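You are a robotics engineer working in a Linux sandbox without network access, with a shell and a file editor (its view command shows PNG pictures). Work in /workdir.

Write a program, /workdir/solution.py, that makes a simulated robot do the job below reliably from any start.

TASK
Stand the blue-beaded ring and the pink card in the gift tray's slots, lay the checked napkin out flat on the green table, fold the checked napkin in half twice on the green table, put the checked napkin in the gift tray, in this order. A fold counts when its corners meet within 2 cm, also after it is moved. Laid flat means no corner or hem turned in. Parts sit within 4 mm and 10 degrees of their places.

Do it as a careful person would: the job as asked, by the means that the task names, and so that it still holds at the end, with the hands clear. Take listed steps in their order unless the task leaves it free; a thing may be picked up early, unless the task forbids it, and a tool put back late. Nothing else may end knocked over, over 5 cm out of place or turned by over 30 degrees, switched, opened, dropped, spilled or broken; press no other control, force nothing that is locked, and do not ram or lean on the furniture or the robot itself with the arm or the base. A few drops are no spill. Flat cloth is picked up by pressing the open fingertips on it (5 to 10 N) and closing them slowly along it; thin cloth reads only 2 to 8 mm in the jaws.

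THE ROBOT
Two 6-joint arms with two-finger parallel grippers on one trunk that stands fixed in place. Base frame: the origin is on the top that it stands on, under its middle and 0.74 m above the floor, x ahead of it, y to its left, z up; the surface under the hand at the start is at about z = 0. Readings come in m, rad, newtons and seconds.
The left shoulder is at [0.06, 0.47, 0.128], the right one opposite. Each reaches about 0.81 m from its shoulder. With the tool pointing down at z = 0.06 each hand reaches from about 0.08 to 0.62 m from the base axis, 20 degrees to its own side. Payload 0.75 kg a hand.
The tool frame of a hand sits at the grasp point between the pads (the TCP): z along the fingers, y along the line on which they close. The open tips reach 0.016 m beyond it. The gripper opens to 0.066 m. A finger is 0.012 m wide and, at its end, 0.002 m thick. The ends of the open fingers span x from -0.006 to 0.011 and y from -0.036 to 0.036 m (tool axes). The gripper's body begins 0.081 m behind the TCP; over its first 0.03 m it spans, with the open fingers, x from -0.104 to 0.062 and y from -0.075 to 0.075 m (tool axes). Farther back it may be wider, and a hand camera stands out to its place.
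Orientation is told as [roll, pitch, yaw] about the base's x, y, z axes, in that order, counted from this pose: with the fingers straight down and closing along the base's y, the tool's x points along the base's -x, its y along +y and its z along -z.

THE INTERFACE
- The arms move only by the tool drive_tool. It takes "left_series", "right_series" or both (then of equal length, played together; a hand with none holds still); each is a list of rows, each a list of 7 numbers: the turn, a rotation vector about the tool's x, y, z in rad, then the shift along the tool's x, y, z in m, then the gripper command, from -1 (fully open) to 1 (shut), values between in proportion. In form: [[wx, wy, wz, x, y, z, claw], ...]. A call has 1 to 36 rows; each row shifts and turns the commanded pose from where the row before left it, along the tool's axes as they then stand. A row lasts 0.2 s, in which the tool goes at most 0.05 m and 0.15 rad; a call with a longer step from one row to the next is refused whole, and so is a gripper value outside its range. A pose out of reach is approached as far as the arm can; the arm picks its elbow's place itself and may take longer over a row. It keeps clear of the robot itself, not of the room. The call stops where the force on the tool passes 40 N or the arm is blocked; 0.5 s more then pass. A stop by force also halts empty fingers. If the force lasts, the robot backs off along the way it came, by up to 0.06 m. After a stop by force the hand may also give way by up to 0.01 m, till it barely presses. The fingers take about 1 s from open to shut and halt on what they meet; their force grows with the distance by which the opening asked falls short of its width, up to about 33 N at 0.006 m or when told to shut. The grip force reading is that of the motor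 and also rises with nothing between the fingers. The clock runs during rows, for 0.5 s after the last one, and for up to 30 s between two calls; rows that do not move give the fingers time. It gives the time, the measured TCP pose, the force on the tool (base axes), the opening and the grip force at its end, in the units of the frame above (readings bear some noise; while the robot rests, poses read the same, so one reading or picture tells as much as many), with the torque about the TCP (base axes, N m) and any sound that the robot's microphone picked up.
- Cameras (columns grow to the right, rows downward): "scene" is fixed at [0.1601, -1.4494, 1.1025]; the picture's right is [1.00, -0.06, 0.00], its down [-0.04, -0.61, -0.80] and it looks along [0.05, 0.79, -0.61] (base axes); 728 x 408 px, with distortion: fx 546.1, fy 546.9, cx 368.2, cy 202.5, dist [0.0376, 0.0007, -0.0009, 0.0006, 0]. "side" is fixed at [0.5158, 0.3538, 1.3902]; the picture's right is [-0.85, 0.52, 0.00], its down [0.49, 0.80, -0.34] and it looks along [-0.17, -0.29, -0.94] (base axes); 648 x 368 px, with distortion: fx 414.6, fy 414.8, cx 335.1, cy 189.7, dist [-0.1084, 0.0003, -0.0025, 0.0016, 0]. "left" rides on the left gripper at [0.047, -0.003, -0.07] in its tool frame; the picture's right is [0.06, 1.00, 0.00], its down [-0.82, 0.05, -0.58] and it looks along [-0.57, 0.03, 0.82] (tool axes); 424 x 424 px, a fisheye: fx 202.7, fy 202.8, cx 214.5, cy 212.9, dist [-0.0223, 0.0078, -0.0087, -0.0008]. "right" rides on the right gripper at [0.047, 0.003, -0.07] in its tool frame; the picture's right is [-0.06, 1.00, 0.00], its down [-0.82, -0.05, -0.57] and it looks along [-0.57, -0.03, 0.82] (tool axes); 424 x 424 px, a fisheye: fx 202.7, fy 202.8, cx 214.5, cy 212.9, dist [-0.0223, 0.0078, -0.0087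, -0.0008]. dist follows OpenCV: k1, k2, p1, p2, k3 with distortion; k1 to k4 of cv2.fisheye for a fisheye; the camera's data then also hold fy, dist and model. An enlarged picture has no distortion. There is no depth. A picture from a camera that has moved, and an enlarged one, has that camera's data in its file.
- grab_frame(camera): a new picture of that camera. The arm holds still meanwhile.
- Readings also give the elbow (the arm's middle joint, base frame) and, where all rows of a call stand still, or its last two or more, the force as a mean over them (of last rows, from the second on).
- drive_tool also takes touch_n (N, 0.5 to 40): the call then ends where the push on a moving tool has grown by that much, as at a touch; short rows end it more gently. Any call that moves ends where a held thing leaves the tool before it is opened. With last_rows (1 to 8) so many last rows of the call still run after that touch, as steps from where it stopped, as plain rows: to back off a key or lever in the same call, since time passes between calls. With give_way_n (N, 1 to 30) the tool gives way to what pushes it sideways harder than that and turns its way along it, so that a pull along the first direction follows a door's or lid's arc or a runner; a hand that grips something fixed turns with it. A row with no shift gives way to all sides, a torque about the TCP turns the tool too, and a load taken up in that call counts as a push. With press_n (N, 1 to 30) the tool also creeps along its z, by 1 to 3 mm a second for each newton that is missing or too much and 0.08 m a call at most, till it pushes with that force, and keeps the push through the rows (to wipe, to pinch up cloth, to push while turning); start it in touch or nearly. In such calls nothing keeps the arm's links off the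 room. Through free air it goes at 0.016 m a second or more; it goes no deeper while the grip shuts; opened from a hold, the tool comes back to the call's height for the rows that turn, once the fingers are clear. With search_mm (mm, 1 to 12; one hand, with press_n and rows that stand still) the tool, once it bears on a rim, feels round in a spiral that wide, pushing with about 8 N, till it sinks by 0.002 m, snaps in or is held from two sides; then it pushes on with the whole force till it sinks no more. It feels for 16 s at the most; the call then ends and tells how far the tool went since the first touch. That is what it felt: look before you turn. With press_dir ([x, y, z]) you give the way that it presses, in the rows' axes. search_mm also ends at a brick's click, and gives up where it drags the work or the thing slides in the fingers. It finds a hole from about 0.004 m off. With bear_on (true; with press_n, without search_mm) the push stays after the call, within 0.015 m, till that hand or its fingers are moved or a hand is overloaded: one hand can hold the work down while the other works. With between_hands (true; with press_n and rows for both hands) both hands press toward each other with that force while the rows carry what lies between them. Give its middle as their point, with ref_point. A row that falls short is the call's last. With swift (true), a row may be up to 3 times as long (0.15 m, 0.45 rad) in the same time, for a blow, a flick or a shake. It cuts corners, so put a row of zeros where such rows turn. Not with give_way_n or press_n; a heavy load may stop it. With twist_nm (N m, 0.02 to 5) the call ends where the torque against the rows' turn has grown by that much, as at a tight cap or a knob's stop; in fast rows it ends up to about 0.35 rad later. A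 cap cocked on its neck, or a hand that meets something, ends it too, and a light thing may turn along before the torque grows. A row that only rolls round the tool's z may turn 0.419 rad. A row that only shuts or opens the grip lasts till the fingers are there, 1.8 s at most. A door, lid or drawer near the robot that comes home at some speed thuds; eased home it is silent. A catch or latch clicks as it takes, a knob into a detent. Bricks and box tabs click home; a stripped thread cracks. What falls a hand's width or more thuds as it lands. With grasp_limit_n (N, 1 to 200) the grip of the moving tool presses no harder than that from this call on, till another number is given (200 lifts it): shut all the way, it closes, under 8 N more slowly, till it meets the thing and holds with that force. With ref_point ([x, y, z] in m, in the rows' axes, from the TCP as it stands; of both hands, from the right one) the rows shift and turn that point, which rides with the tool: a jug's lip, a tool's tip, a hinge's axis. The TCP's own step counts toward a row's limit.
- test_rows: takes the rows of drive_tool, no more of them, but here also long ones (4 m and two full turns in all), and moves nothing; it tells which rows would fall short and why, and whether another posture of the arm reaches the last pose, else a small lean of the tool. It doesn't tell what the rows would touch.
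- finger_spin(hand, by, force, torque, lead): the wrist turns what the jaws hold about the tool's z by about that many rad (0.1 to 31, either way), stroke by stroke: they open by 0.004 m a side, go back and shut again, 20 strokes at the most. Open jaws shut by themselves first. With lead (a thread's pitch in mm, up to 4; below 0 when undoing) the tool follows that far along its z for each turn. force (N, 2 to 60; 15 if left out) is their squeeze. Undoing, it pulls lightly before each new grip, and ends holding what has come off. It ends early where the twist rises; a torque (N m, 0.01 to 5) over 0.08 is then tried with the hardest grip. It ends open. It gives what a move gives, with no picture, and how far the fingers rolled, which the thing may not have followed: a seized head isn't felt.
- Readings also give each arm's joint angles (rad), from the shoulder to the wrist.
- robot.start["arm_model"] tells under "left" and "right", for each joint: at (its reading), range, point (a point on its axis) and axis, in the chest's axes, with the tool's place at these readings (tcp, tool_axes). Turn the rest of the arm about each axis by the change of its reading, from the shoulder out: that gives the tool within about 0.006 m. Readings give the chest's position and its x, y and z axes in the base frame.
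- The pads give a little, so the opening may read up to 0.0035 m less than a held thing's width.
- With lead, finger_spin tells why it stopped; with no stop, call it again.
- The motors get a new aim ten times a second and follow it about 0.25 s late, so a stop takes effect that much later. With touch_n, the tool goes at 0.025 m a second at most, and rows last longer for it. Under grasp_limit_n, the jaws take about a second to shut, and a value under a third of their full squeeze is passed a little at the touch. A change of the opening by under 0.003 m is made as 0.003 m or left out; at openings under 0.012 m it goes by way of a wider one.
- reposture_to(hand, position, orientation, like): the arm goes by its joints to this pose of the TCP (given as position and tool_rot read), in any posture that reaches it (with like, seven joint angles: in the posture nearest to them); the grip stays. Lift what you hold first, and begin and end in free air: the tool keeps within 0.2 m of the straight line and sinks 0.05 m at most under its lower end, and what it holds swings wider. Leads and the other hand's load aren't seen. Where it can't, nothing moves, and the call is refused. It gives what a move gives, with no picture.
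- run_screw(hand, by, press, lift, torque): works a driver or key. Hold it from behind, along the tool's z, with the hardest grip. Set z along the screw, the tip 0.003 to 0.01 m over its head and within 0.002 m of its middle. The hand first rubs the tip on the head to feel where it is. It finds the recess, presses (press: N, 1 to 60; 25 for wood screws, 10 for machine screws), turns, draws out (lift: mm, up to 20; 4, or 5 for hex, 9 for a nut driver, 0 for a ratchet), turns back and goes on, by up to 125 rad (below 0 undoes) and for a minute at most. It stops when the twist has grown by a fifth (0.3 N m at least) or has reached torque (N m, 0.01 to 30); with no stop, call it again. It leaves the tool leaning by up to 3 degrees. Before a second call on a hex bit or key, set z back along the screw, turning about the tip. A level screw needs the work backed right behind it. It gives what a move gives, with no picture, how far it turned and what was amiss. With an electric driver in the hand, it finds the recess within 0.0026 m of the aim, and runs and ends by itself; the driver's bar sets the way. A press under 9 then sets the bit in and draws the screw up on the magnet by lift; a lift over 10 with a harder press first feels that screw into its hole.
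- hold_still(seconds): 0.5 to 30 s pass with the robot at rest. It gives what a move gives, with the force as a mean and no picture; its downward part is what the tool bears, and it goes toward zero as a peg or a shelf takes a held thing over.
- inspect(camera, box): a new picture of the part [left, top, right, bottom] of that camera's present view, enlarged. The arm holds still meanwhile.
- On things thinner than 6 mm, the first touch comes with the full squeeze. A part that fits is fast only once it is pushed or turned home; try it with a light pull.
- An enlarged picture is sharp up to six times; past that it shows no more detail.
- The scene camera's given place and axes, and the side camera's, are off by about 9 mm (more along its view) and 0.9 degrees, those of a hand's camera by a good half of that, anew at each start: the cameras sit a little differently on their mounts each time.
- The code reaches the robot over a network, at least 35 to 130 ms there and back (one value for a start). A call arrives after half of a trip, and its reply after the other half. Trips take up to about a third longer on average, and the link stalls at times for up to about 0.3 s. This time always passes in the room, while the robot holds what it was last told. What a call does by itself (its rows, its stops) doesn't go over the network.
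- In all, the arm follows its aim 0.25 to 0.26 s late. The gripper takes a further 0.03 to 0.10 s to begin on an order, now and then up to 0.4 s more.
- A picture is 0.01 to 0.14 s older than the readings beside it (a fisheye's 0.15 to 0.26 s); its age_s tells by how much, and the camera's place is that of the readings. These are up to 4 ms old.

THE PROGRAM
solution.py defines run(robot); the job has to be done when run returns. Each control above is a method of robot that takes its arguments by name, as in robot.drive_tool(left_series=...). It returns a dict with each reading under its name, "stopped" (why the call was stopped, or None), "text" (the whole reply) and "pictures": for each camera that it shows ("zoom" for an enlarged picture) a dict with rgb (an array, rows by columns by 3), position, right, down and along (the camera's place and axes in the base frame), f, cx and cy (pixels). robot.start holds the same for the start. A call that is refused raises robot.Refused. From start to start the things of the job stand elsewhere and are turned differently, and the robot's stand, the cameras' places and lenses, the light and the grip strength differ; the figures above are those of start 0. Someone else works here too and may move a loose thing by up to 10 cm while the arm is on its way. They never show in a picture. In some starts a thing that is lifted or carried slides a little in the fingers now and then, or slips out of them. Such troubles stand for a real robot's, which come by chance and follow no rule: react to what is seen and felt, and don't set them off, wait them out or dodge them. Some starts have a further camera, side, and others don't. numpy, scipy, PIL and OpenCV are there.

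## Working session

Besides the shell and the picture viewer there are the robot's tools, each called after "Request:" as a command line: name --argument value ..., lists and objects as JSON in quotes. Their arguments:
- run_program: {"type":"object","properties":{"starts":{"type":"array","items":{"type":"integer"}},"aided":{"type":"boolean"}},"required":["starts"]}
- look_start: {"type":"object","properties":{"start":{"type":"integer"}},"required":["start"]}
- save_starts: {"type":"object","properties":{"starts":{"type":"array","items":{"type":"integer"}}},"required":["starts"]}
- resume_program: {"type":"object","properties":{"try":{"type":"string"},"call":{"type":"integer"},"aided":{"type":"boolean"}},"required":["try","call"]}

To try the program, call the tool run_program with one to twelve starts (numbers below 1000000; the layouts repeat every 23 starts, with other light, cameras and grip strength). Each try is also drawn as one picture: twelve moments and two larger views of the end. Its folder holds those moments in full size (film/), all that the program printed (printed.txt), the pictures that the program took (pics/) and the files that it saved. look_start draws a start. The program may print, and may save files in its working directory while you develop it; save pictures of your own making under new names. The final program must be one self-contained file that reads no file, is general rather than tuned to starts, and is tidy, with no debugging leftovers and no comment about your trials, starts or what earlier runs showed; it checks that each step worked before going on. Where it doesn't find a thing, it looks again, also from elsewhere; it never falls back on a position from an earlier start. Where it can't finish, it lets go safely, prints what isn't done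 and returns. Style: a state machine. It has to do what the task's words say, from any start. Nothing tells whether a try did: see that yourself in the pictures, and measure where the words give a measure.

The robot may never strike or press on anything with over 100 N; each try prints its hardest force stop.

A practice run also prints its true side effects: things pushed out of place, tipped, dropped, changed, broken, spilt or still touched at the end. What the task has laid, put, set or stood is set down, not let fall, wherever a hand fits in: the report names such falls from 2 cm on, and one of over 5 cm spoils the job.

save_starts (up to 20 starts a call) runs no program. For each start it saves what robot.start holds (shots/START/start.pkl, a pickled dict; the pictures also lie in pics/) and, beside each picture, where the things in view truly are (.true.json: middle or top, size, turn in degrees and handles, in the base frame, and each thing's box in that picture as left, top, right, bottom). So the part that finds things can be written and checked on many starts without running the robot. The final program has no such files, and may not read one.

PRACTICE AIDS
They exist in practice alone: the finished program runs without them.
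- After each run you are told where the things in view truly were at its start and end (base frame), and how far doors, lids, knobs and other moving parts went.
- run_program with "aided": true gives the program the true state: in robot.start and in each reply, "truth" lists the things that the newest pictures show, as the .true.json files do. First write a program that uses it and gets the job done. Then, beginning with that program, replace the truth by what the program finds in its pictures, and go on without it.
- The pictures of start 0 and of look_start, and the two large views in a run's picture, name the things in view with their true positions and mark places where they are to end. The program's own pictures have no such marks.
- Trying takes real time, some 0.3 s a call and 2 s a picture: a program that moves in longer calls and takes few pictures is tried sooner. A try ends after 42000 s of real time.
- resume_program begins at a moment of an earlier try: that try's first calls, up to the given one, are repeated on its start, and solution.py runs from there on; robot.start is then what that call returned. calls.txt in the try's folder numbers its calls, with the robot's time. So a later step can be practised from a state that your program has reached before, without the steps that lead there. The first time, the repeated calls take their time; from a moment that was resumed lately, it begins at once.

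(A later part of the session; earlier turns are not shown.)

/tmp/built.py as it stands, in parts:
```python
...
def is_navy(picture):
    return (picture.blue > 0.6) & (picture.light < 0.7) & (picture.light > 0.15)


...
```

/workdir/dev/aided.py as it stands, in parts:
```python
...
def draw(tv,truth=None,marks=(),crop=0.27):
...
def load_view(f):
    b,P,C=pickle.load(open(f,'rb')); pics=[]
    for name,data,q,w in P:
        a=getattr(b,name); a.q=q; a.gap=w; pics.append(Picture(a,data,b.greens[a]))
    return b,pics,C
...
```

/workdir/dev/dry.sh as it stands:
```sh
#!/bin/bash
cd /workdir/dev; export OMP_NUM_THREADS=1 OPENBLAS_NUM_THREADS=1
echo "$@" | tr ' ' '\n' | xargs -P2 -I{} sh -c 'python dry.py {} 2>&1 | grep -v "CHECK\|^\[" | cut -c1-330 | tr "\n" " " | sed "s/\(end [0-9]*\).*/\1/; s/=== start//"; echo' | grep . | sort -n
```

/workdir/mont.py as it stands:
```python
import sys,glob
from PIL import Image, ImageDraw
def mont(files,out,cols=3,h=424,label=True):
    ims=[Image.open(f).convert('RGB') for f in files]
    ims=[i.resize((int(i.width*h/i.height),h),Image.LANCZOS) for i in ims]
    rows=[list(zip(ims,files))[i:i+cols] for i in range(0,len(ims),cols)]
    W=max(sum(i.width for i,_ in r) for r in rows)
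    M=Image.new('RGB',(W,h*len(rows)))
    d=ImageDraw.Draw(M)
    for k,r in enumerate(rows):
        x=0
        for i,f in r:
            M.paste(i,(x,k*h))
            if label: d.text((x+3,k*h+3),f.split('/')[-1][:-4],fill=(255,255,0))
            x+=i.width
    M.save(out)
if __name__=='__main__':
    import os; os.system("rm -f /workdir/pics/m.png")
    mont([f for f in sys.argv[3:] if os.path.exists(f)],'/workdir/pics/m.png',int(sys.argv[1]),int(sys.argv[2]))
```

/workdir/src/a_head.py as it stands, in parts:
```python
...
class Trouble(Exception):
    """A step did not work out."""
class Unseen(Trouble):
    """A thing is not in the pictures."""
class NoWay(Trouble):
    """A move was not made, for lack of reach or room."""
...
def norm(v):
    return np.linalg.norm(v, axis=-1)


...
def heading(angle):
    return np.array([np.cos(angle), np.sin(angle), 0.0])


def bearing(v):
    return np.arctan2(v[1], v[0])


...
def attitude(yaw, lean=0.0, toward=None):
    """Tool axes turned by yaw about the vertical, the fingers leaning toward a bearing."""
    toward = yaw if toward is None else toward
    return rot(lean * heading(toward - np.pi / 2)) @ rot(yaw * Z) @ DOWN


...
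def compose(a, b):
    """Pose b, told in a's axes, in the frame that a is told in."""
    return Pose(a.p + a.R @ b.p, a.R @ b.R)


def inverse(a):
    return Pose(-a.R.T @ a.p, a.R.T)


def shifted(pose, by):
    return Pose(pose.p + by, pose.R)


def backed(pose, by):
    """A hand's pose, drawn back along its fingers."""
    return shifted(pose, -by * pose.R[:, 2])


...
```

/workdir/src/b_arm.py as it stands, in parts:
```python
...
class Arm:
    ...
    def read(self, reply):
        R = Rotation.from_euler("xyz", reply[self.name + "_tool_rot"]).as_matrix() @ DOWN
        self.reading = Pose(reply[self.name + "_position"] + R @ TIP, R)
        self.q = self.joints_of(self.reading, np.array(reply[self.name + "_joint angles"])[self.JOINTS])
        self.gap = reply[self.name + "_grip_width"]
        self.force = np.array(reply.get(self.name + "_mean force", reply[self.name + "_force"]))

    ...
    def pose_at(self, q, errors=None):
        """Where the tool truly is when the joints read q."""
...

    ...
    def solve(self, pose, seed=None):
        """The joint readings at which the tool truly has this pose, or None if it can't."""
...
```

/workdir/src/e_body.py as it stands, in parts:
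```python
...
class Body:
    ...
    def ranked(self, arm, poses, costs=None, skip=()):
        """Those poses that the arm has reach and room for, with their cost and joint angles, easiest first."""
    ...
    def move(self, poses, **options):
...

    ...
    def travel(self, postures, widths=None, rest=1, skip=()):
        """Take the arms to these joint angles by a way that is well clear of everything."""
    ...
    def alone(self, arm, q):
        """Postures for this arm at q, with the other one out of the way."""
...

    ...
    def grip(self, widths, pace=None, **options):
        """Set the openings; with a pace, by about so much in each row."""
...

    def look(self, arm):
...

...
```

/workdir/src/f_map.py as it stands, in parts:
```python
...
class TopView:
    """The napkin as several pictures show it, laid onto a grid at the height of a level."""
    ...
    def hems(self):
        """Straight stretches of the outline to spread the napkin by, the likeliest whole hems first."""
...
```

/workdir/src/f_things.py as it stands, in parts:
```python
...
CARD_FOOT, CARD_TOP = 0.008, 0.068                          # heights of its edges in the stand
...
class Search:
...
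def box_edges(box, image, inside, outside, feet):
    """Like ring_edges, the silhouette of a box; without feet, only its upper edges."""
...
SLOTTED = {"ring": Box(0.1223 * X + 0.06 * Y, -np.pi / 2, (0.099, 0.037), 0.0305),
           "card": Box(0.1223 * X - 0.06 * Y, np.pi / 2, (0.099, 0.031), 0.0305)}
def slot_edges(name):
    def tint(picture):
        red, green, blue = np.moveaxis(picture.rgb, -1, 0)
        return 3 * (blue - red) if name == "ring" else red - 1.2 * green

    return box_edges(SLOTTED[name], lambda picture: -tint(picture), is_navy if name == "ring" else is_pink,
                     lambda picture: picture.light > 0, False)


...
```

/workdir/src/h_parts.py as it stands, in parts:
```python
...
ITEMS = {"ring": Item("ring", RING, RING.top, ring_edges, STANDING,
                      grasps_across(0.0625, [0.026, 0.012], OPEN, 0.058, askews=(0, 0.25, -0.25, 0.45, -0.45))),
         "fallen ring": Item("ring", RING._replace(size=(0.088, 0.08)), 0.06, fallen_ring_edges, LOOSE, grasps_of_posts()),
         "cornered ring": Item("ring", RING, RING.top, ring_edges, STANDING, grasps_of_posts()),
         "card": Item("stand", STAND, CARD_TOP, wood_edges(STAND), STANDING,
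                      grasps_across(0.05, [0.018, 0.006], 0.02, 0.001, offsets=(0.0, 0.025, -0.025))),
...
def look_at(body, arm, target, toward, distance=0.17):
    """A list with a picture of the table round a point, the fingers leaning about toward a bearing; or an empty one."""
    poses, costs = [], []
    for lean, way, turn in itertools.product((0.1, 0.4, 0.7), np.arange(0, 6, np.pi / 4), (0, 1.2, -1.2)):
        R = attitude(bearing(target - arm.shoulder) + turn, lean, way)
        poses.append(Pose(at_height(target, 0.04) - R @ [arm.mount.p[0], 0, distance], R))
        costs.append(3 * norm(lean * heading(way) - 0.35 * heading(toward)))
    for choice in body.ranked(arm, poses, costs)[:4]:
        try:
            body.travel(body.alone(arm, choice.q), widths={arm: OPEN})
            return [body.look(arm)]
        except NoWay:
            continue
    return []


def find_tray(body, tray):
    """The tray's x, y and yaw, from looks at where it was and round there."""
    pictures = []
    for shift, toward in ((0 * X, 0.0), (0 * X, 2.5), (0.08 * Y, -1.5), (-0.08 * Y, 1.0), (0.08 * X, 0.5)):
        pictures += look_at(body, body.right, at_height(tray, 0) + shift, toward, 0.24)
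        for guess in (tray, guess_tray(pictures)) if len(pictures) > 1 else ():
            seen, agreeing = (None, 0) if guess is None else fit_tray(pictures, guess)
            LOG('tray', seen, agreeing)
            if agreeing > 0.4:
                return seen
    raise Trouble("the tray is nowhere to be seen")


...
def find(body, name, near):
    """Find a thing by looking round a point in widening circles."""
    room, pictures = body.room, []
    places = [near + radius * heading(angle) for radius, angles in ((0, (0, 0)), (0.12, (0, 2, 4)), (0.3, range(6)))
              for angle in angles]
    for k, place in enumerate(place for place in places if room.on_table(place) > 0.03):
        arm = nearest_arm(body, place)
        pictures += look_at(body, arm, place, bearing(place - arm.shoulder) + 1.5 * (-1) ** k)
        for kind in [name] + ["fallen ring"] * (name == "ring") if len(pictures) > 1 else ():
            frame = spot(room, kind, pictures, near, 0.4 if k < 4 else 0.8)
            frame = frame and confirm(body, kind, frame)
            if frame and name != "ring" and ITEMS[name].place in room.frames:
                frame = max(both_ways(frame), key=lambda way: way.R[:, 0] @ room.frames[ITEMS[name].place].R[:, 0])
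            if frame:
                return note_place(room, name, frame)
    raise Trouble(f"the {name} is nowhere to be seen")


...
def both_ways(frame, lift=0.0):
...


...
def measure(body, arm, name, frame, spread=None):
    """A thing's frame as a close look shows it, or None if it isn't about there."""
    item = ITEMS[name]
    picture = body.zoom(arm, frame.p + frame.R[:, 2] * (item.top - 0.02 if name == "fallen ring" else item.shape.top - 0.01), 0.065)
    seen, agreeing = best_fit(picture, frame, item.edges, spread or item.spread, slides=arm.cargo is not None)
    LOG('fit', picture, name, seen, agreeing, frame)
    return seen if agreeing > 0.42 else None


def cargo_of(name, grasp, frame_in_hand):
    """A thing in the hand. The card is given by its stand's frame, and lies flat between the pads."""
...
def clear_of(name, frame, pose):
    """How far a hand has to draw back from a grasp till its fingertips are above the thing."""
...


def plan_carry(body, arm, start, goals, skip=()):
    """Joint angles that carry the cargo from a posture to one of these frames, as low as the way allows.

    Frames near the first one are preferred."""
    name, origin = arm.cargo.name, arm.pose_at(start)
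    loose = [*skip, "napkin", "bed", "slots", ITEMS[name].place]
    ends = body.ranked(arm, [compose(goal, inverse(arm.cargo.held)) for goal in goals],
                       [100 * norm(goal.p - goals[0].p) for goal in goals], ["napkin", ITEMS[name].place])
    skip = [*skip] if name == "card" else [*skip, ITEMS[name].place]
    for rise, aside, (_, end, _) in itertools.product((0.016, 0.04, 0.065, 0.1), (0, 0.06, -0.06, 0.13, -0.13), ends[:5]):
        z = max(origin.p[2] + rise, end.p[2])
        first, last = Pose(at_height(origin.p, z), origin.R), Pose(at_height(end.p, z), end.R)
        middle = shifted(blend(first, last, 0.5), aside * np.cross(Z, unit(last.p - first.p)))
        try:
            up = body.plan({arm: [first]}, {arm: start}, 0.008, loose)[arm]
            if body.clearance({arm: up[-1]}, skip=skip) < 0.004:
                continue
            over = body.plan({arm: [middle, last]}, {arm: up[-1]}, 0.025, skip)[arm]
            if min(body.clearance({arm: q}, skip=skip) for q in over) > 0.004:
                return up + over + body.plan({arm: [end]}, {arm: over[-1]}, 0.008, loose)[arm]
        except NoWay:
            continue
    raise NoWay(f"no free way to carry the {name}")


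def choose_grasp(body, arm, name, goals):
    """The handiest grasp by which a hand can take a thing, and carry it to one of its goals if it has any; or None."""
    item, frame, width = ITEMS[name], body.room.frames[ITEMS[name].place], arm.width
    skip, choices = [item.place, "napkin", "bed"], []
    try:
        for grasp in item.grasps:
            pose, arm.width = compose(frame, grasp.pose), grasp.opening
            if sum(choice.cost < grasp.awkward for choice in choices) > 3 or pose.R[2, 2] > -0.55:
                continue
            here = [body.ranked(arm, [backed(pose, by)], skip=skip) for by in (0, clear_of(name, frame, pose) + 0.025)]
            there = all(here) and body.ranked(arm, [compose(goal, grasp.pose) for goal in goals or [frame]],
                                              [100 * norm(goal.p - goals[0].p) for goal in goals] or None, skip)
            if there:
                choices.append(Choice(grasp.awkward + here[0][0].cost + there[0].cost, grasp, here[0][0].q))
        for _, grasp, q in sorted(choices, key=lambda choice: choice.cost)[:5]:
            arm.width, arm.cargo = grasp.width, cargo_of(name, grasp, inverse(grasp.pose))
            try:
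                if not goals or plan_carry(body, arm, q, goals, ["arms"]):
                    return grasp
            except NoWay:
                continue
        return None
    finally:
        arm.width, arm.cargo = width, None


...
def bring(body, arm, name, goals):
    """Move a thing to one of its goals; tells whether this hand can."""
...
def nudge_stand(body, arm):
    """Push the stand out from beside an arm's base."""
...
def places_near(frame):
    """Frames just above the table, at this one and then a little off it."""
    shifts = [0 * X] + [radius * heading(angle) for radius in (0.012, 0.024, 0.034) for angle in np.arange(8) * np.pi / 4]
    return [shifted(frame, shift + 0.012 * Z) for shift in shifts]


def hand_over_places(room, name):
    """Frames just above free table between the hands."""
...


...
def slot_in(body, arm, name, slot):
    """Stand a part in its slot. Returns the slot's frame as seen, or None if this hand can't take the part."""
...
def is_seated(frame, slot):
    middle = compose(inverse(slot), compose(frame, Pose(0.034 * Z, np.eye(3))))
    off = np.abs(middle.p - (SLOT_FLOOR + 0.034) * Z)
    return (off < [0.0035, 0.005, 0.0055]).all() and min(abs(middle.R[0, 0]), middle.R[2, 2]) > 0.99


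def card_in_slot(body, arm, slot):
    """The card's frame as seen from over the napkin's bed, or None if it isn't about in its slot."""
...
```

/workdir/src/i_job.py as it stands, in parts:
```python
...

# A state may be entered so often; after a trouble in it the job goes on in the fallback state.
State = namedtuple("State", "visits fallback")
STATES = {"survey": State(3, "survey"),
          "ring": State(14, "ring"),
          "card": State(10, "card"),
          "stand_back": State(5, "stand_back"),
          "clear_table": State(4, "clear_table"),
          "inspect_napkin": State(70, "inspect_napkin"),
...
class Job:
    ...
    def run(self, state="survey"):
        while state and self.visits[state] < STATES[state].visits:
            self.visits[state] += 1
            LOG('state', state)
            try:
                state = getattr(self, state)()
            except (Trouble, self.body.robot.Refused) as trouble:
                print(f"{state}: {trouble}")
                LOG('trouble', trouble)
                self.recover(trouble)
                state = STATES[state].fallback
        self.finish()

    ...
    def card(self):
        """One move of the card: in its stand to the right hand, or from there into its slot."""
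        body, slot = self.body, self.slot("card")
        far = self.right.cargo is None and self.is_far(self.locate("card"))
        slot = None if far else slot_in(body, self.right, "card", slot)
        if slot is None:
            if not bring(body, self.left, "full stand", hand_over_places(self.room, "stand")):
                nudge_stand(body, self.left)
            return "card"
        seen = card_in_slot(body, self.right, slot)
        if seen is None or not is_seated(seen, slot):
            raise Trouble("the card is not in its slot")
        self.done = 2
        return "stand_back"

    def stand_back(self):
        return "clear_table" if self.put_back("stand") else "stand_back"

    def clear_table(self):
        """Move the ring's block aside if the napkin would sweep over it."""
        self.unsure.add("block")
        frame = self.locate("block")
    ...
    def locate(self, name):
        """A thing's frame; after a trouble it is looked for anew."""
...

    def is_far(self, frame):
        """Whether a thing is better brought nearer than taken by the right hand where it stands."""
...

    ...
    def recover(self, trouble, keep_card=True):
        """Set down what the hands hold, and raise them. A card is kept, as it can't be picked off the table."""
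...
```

View /workdir/pics/m.png

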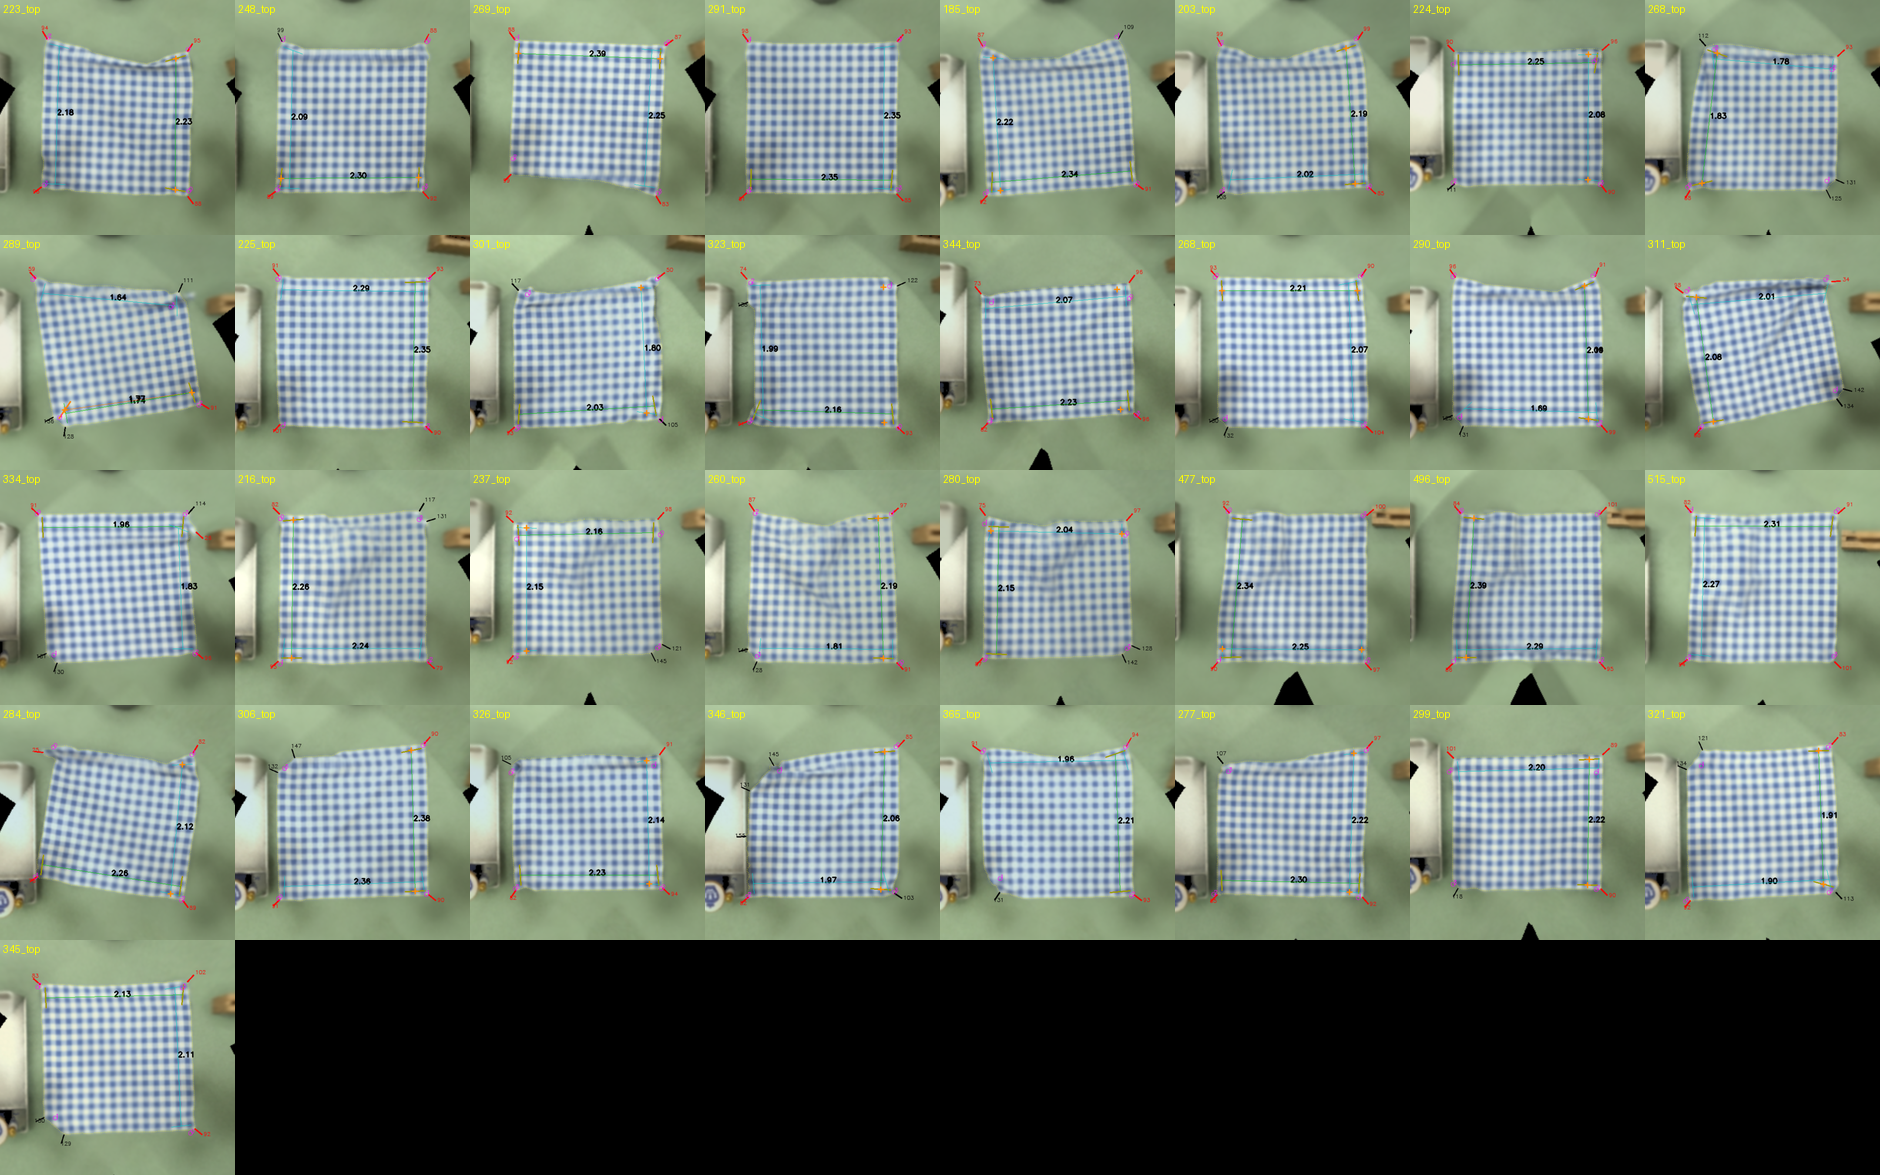

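```bash
cd /workdir; cp -r src /tmp/src_059; python - <<'E'
import re
def sub(f,a,b,n=1):
    s=open(f).read(); assert s.count(a)>=1,(f,a); open(f,'w').write(s.replace(a,b) if n==0 else s.replace(a,b,n))
H='src/h_parts.py'; J='src/i_job.py'; T='src/f_things.py'
sub(H,"body.travel(body.alone(arm, choice.q), widths={arm: OPEN})\n            return [body.look(arm)]",
      "body.travel(body.alone(arm, choice.q), widths=None if arm.cargo else {arm: OPEN})\n            return [body.look(arm)]")
sub(H,'raise Trouble(f"the {name} is nowhere to be seen")','raise Unseen(f"the {name} is nowhere to be seen")')
sub(H,'raise Trouble("the tray is nowhere to be seen")','raise Unseen("the tray is nowhere to be seen")')
sub(H,"    return seen if agreeing > 0.42 else None",'    return seen if agreeing > (0.27 if name == "full stand" else 0.42) else None')
sub(T,'''    return box_edges(SLOTTED[name], lambda picture: -tint(picture), is_navy if name == "ring" else is_pink,
                     lambda picture: picture.light > 0, False)''','''    def inside(picture):
        return is_navy(picture) if name == "ring" else (picture.red > 0.5) & (picture.blue > 0.25)

    return box_edges(SLOTTED[name], lambda picture: -tint(picture), inside, lambda picture: picture.light > 0, False)''')
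sub(H,"(off < [0.0035, 0.005, 0.0055])","(off < [0.007, 0.006, 0.0055])")
sub(H,'''def plan_carry(body, arm, start, goals, skip=()):
    """Joint angles that carry the cargo from a posture to one of these frames, as low as the way allows.

    Frames near the first one are preferred."""
    name, origin = arm.cargo.name, arm.pose_at(start)''','''def plan_carry(body, arm, start, goals, gap=0.0, skip=()):
    """Joint angles that carry the cargo from a posture to one of these frames, as low as the way allows.

    Frames near the first one are preferred, and the hand has to be able to draw back from there."""
    name, origin = arm.cargo.name, arm.pose_at(start)''')
sub(H,'''    skip = [*skip] if name == "card" else [*skip, ITEMS[name].place]
    for rise, aside, (_, end, _) in itertools.product((0.016, 0.04, 0.065, 0.1), (0, 0.06, -0.06, 0.13, -0.13), ends[:5]):''',
'''    ends = [end for _, end, _ in ends[:20]
            if body.ranked(arm, [backed(end, clear_of(name, compose(end, arm.cargo.held), end) + 0.015)], skip=loose)]
    skip = [*skip] if name == "card" else [*skip, ITEMS[name].place]
    for rise, aside, end in itertools.product((0.016, 0.04, 0.065, 0.1), (0, 0.06, -0.06, 0.13, -0.13), ends[:5]):''')
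sub(H,"skip=skip) < 0.004:\n                continue","skip=skip) < gap:\n                continue")
sub(H,"for q in over) > 0.004:","for q in over) > gap:")
sub(H,'plan_carry(body, arm, q, goals, ["arms"])','plan_carry(body, arm, q, goals, 0.005, ["arms"])')
sub(H,'''    """Frames just above the table, at this one and then a little off it."""
    shifts = [0 * X] + [radius * heading(angle) for radius in (0.012, 0.024, 0.034) for angle in np.arange(8) * np.pi / 4]
    return [shifted(frame, shift + 0.012 * Z) for shift in shifts]''','''    """Frames just above the table, at this one and then a little off it."""
    return [shifted(frame, 0.012 * Z)] + [
        Pose(frame.p + radius * heading(angle) + 0.012 * Z, rot(turn * Z) @ frame.R)
        for radius, turn in ((0.012, 0), (0.024, 0), (0.028, 0.25), (0.028, -0.25), (0.034, 0))
        for angle in np.arange(8) * np.pi / 4]''')
s=open(H).read()
s+='''

def retake_card(body, arm, seen):
    """Grasp the card that stands askew in its slot."""
    grasp, skip = ITEMS["card"].grasps[0], ["card", "slots"]
    middle = compose(seen, Pose(0.032 * Z, np.eye(3))).p
    choices = body.ranked(arm, [Pose(middle, attitude(bearing(way.R[:, 0]))) for way in both_ways(seen)], skip=skip)
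    if not choices:
        raise NoWay("the card is out of reach")
    body.travel(body.alone(arm, arm.solve(backed(choices[0].pose, 0.06))), widths={arm: grasp.opening})
    body.move({arm: choices[0].pose}, step=0.008, rest=1, skip=skip)
    body.grip({arm: 0.0})
    del body.room.boxes["card"]
    arm.cargo = cargo_of("card", grasp, compose(inverse(arm.pose), shifted(seen, -CARD_FOOT * seen.R[:, 2])))
'''
open(H,'w').write(s)
sub(J,'''        far = self.right.cargo is None and self.is_far(self.locate("card"))
        slot = None if far else slot_in(body, self.right, "card", slot)
        if slot is None:
            if not bring(body, self.left, "full stand", hand_over_places(self.room, "stand")):
                nudge_stand(body, self.left)
            return "card"
        seen = card_in_slot(body, self.right, slot)
        if seen is None or not is_seated(seen, slot):
            raise Trouble("the card is not in its slot")
        self.done = 2
        return "stand_back"
''','''        far = self.right.cargo is None and self.is_far(self.locate("card"))
        if not far and slot_in(body, self.right, "card", slot):
            return "check_card"
        if not bring(body, self.left, "full stand", hand_over_places(self.room, "stand")):
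            nudge_stand(body, self.left)
        return "card"

    def check_card(self):
        slot = self.slot("card")
        seen = card_in_slot(self.body, self.right, slot)
        if seen is None:
            raise Unseen("the card is not in its slot")
        if not is_seated(seen, slot):
            retake_card(self.body, self.right, seen)
            return "card"
        self.done = 2
        return "stand_back"
''')
sub(J,'''          "stand_back": State(5''','''          "check_card": State(5, "check_card"),
          "stand_back": State(5''')
sub(J,'''                self.recover(trouble)
                state = STATES[state].fallback''','''                self.visits[state] += 2 * isinstance(trouble, Unseen)
                self.recover(trouble)
                state = STATES[state].fallback''')
sub(J,"# A state may be entered so often; after a trouble in it the job goes on in the fallback state.",
      "# A state may be entered so often, a search in vain counting thrice. After a trouble in it, the job goes on in\n# its fallback state.")
E
(time dev/dry.sh $(seq 0 22)) 2>&1 | cut -c1-260
```

```text
 0 ri r13 ca l0 ca r4 ch st l0 cl l13 cl in bl l9 All done. {'stand': 0, 'block': 0} t 163 cpu 18 
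 1 ri l4 ri r4 ca l4 ca r4 ch st l4 cl in bl All done. {'stand': 0} t 154 cpu 8 
 2 ri l17 ri r4 ca l4 ca r4 ch st l4 cl in bl All done. {'stand': 0} t 152 cpu 10 
 3 ri l0 ri r4 ca l17 ca r4 ch st l17 cl in bl All done. {'stand': 0} t 149 cpu 16 
 4 ri l9 ri r4 ca l4 ca r4 ch st l0 cl l13 cl in bl l9 All done. {'stand': 0, 'block': 0} t 176 cpu 11 
 5 ri l4 ri r4 ca l0 ca r4 ch st l4 cl in bl All done. {'stand': 0} t 148 cpu 10 
 6 ri l13 ri r4 ca l13 ca r4 ch st l9 cl in bl All done. {'stand': 11} t 154 cpu 7 
 7 ri l0 ri r4 ca l13 ca r4 ch st l9 cl in bl All done. {'stand': 0} t 147 cpu 7 
 8 ri l17 ri r4 ca l4 ca r4 ch st l4 cl in bl All done. {'stand': 0} t 156 cpu 11 
 9 ri l17 ri r4 ca l4 ca r4 ch st l4 cl in bl All done. {'stand': 0} t 152 cpu 7 
 10 ri l17 ri r4 ca l13 ca r4 ch st l9 cl in bl All done. {'stand': 11} t 150 cpu 8 
 11 ri l0 ri r4 ca l4 ca r4 ch st l0 cl in bl All done. {'stand': 0} t 157 cpu 6 
 12 ri l0 ri r4 ca l21 ca r4 ch st l26 cl l4 cl in bl l4 All done. {'stand': 0, 'block': 0} t 173 cpu 16 
 13 ri r9 ca l4 ca r4 ch st l4 cl in bl All done. {'stand': 0} t 136 cpu 5 
 14 ri l9 ri r4 ca l4 ca r4 ch st l4 cl in bl All done. {'stand': 0} t 152 cpu 8 
 15 ri l4 ri r4 ca l4 ca r4 ch st l4 cl in bl All done. {'stand': 0} t 147 cpu 5 
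 16 ri l4 ri r4 ca ca l21 ca r4 ch st l13 cl in bl All done. {'stand': 27} t 166 cpu 20 
 17 ri l0 ri r4 ca l4 ca r4 ch st l4 cl l4 cl in bl l4 All done. {'stand': 0, 'block': 0} t 175 cpu 8 
 18 ri l34 ri r4 ca l17 ca r4 ch st l13 cl l13 cl in bl l13 All done. {'stand': 0, 'block': 0} t 180 cpu 15 
 19 ri r21 ca l4 ca r4 ch st l4 cl l4 cl in bl l4 All done. {'stand': 0, 'block': 0} t 160 cpu 8 
 20 ri l0 ri r4 ca ca l17 ca r4 ch st l17 cl l4 cl in bl l4 All done. {'stand': 27, 'block': 0} t 192 cpu 21 
 21 ri l0 ri r4 ca ca l13 ca r4 ch st l9 cl in bl All done. {'stand': 27} t 164 cpu 28 
 22 ri l0 ri r4 ca l4 ca r4 ch st l0 cl l4 cl in bl l4 All done. {'stand': 0, 'block': 0} t 183 cpu 8 

real	2m30.036s
user	4m51.529s
sys	0m3.528s
```

```bash
cd /workdir; sed -i 's/(0.028, -0.25), (0.034, 0))/(0.028, -0.25), (0.034, 0), (0.038, 0.25), (0.038, -0.25))/' src/h_parts.py; cat > /tmp/t_f.py <<'E'
import sys; sys.path[:0]=['/workdir','/workdir/dev','/workdir/src']
from job import *
import re
ims=[]
for s in (23,27,32,34,36,37,39,41,43,44,45):
    first=True
    for l in open(f'/workdir/runs/032_start{s}/out.txt'):
        m=re.match(r' (\d+) NAP area (\S+).*open (\S+)',l)
        if not m: continue
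        if first: first=False; continue
        if float(m[3])>0.5: continue
        b,pics,C=load_view(f'/workdir/runs/032_start{s}/v/{int(m[1]):03d}_top.pkl'); tv=TopView(pics,b.room)
        H=tv.hems()
        def near(p): return '%d:%.0f'%(np.argmin(norm((C-p)[:,:2])),1e3*norm((C-p)[:,:2]).min())
        print(s,m[1],m[3],'area %.3f'%tv.area,[('%.2f'%h.merit,'%.0f'%(1e3*norm(h.grips[0].p-h.grips[1].p)),near(h.grips[0].p),near(h.grips[1].p)) for h in H[:3]])
        cv2.imwrite(f'/tmp/top_{s}_{m[1]}.png',draw(tv,C))
E
rm -f /tmp/top_*.png; python /tmp/t_f.py; python mont.py 8 235 /tmp/top_*.png
```

```text
23 152 0.48 area 0.056 [('1.08', '295', '0:66', '3:35'), ('1.05', '218', '3:31', '2:59'), ('0.97', '214', '3:62', '2:31')]
23 327 0.33 area 0.039 [('0.95', '122', '1:98', '2:128'), ('0.95', '122', '2:128', '1:98'), ('0.91', '136', '2:152', '3:24')]
23 344 0.28 area 0.033 [('1.14', '102', '2:32', '3:7'), ('1.14', '102', '3:7', '2:32')]
27 183 0.31 area 0.035 [('1.01', '153', '0:43', '3:104'), ('0.64', '264', '3:71', '1:4'), ('0.59', '264', '1:4', '3:71')]
27 200 0.30 area 0.034 [('1.19', '269', '3:76', '0:21'), ('1.02', '297', '0:27', '3:13'), ('0.95', '173', '1:41', '3:76')]
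27 217 0.35 area 0.040 [('0.64', '143', '1:39', '0:74'), ('0.59', '143', '0:74', '1:39'), ('0.53', '115', '0:45', '1:39')]
27 233 0.26 area 0.029 [('0.55', '109', '2:10', '3:115'), ('0.50', '109', '3:115', '2:10'), ('0.24', '175', '3:118', '0:85')]
27 250 0.30 area 0.035 [('1.24', '239', '3:88', '0:54'), ('0.93', '235', '3:91', '0:41'), ('0.85', '149', '0:54', '3:9')]
27 267 0.34 area 0.040 [('0.87', '220', '0:43', '3:32'), ('0.82', '220', '3:32', '0:43'), ('0.44', '263', '1:39', '3:71')]
27 283 0.36 area 0.044 [('0.79', '233', '0:42', '3:44'), ('0.79', '233', '3:44', '0:42'), ('0.47', '287', '1:37', '3:95')]
27 299 0.35 area 0.040 [('0.86', '282', '3:67', '1:22'), ('0.84', '134', '0:59', '1:11'), ('0.84', '134', '1:11', '0:59')]
32 139 0.44 area 0.051 [('1.02', '121', '1:36', '2:59'), ('0.89', '117', '1:36', '0:88'), ('0.84', '117', '0:88', '1:36')]
32 308 0.34 area 0.040 [('2.24', '322', '0:28', '2:13'), ('2.24', '322', '2:13', '0:28'), ('2.00', '317', '0:36', '2:34')]
32 333 0.47 area 0.056 [('1.17', '192', '3:26', '2:55'), ('1.12', '192', '2:55', '3:26'), ('0.70', '305', '0:27', '2:95')]
34 159 0.32 area 0.037 [('0.99', '108', '3:28', '0:60'), ('0.90', '159', '0:12', '1:28'), ('0.76', '104', '1:54', '1:50')]
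34 243 0.49 area 0.059 [('2.27', '325', '0:118', '3:144'), ('2.27', '325', '3:144', '0:118'), ('1.87', '315', '3:33', '0:32')]
34 260 0.32 area 0.038 [('1.38', '139', '1:145', '2:39'), ('1.38', '139', '2:39', '1:145'), ('1.12', '140', '0:146', '1:125')]
36 128 0.40 area 0.046 [('1.03', '127', '3:32', '2:49'), ('0.24', '184', '1:114', '2:51')]
36 145 0.46 area 0.054 [('1.21', '168', '1:37', '2:91'), ('1.21', '168', '2:91', '1:37'), ('1.06', '130', '1:36', '0:122')]
36 186 0.24 area 0.027 [('1.27', '257', '2:4', '0:14'), ('0.98', '162', '1:15', '0:87')]
36 202 0.33 area 0.037 [('1.67', '284', '3:35', '2:61'), ('1.67', '284', '2:61', '3:35'), ('1.01', '196', '0:33', '1:39')]
36 245 0.28 area 0.032 [('1.97', '273', '0:22', '2:37'), ('1.97', '273', '2:37', '0:22'), ('1.68', '306', '2:8', '3:32')]
36 261 0.43 area 0.049 [('0.82', '145', '2:31', '3:94'), ('0.82', '145', '3:94', '2:31'), ('0.81', '150', '0:21', '1:65')]
36 281 0.42 area 0.048 [('1.07', '145', '2:31', '3:98'), ('1.07', '145', '3:98', '2:31'), ('0.36', '287', '2:52', '0:65')]
36 297 0.37 area 0.043 [('0.96', '257', '2:39', '3:17'), ('0.94', '145', '3:19', '0:46'), ('0.90', '257', '3:17', '2:39')]
37 154 0.35 area 0.041 [('0.60', '175', '3:21', '2:26'), ('0.43', '110', '3:76', '2:26'), ('0.36', '109', '3:24', '1:37')]
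37 166 0.36 area 0.042 [('0.75', '184', '3:19', '2:29'), ('0.57', '150', '3:26', '0:44'), ('0.54', '124', '0:38', '1:34')]
37 183 0.33 area 0.038 [('1.15', '271', '2:12', '1:20'), ('1.15', '271', '1:20', '2:12'), ('0.61', '138', '0:53', '3:92')]
37 225 0.38 area 0.043 [('0.76', '131', '3:10', '3:121'), ('0.62', '157', '2:43', '3:50'), ('0.12', '103', '0:50', '1:53')]
39 173 0.47 area 0.057 [('1.10', '172', '3:11', '2:40'), ('1.10', '172', '2:40', '3:11'), ('0.39', '309', '3:28', '1:65')]
39 345 0.23 area 0.026 [('1.79', '306', '0:9', '1:14'), ('1.32', '234', '1:82', '0:9'), ('0.42', '129', '3:19', '0:128')]
39 358 0.31 area 0.035 [('1.12', '262', '2:83', '0:52'), ('0.99', '199', '1:32', '2:83'), ('0.79', '172', '3:22', '2:85')]
41 369 0.37 area 0.043 [('0.99', '193', '0:44', '3:32'), ('0.84', '137', '1:51', '0:24'), ('0.84', '137', '0:24', '1:51')]
41 382 0.36 area 0.043 [('0.97', '199', '0:31', '3:31'), ('0.79', '135', '1:56', '0:29'), ('0.79', '135', '0:29', '1:56')]
41 398 0.32 area 0.038 [('1.03', '155', '0:65', '1:42'), ('0.35', '295', '1:70', '3:59'), ('0.27', '252', '3:59', '2:48')]
41 414 0.30 area 0.035 [('1.22', '137', '1:41', '0:33'), ('1.12', '137', '0:33', '1:41'), ('0.89', '256', '0:47', '3:17')]
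41 431 0.39 area 0.047 [('1.42', '172', '1:38', '0:65'), ('1.42', '172', '0:65', '1:38'), ('1.02', '282', '3:17', '0:82')]
41 533 0.49 area 0.055 [('1.61', '305', '3:25', '1:33'), ('1.47', '302', '2:30', '3:22'), ('1.34', '145', '3:13', '3:151')]
43 187 0.37 area 0.043 [('1.29', '271', '3:31', '0:35'), ('0.31', '248', '3:35', '2:59')]
43 228 0.28 area 0.032 [('1.93', '272', '3:13', '0:36'), ('1.88', '272', '0:36', '3:13'), ('1.74', '286', '1:4', '2:34')]
43 244 0.40 area 0.047 [('1.18', '137', '3:32', '2:72'), ('0.52', '266', '3:61', '1:31'), ('0.52', '266', '1:31', '3:61')]
44 159 0.28 area 0.033 [('0.93', '177', '3:34', '0:95'), ('0.93', '177', '0:95', '3:34'), ('0.70', '184', '1:78', '0:79')]
44 176 0.28 area 0.032 [('0.20', '126', '3:67', '1:56')]
44 193 0.27 area 0.031 [('0.31', '105', '3:37', '2:89')]
44 210 0.33 area 0.039 [('1.52', '212', '0:24', '1:65'), ('1.47', '212', '1:65', '0:24'), ('0.49', '290', '3:36', '1:64')]
45 164 0.23 area 0.027 [('0.40', '168', '3:9', '2:98')]
45 181 0.27 area 0.031 [('0.22', '131', '2:97', '3:18'), ('0.22', '131', '3:18', '2:97'), ('0.16', '124', '3:29', '2:42')]
45 198 0.32 area 0.036 [('1.48', '225', '1:31', '0:45'), ('0.32', '252', '0:46', '3:70')]
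45 218 0.41 area 0.048 [('1.23', '227', '1:31', '0:70'), ('1.11', '186', '2:30', '3:36'), ('1.11', '186', '3:36', '2:30')]
45 239 0.22 area 0.025 [('1.16', '244', '3:46', '0:51'), ('0.92', '218', '0:52', '3:35'), ('0.80', '191', '0:70', '3:44')]
45 256 0.29 area 0.033 [('1.29', '273', '0:31', '1:31'), ('1.25', '278', '1:31', '0:34'), ('0.67', '172', '0:49', '3:71')]
45 272 0.34 area 0.039 [('1.45', '278', '2:41', '1:28'), ('1.21', '154', '3:40', '2:41'), ('0.21', '147', '2:85', '3:95')]
```

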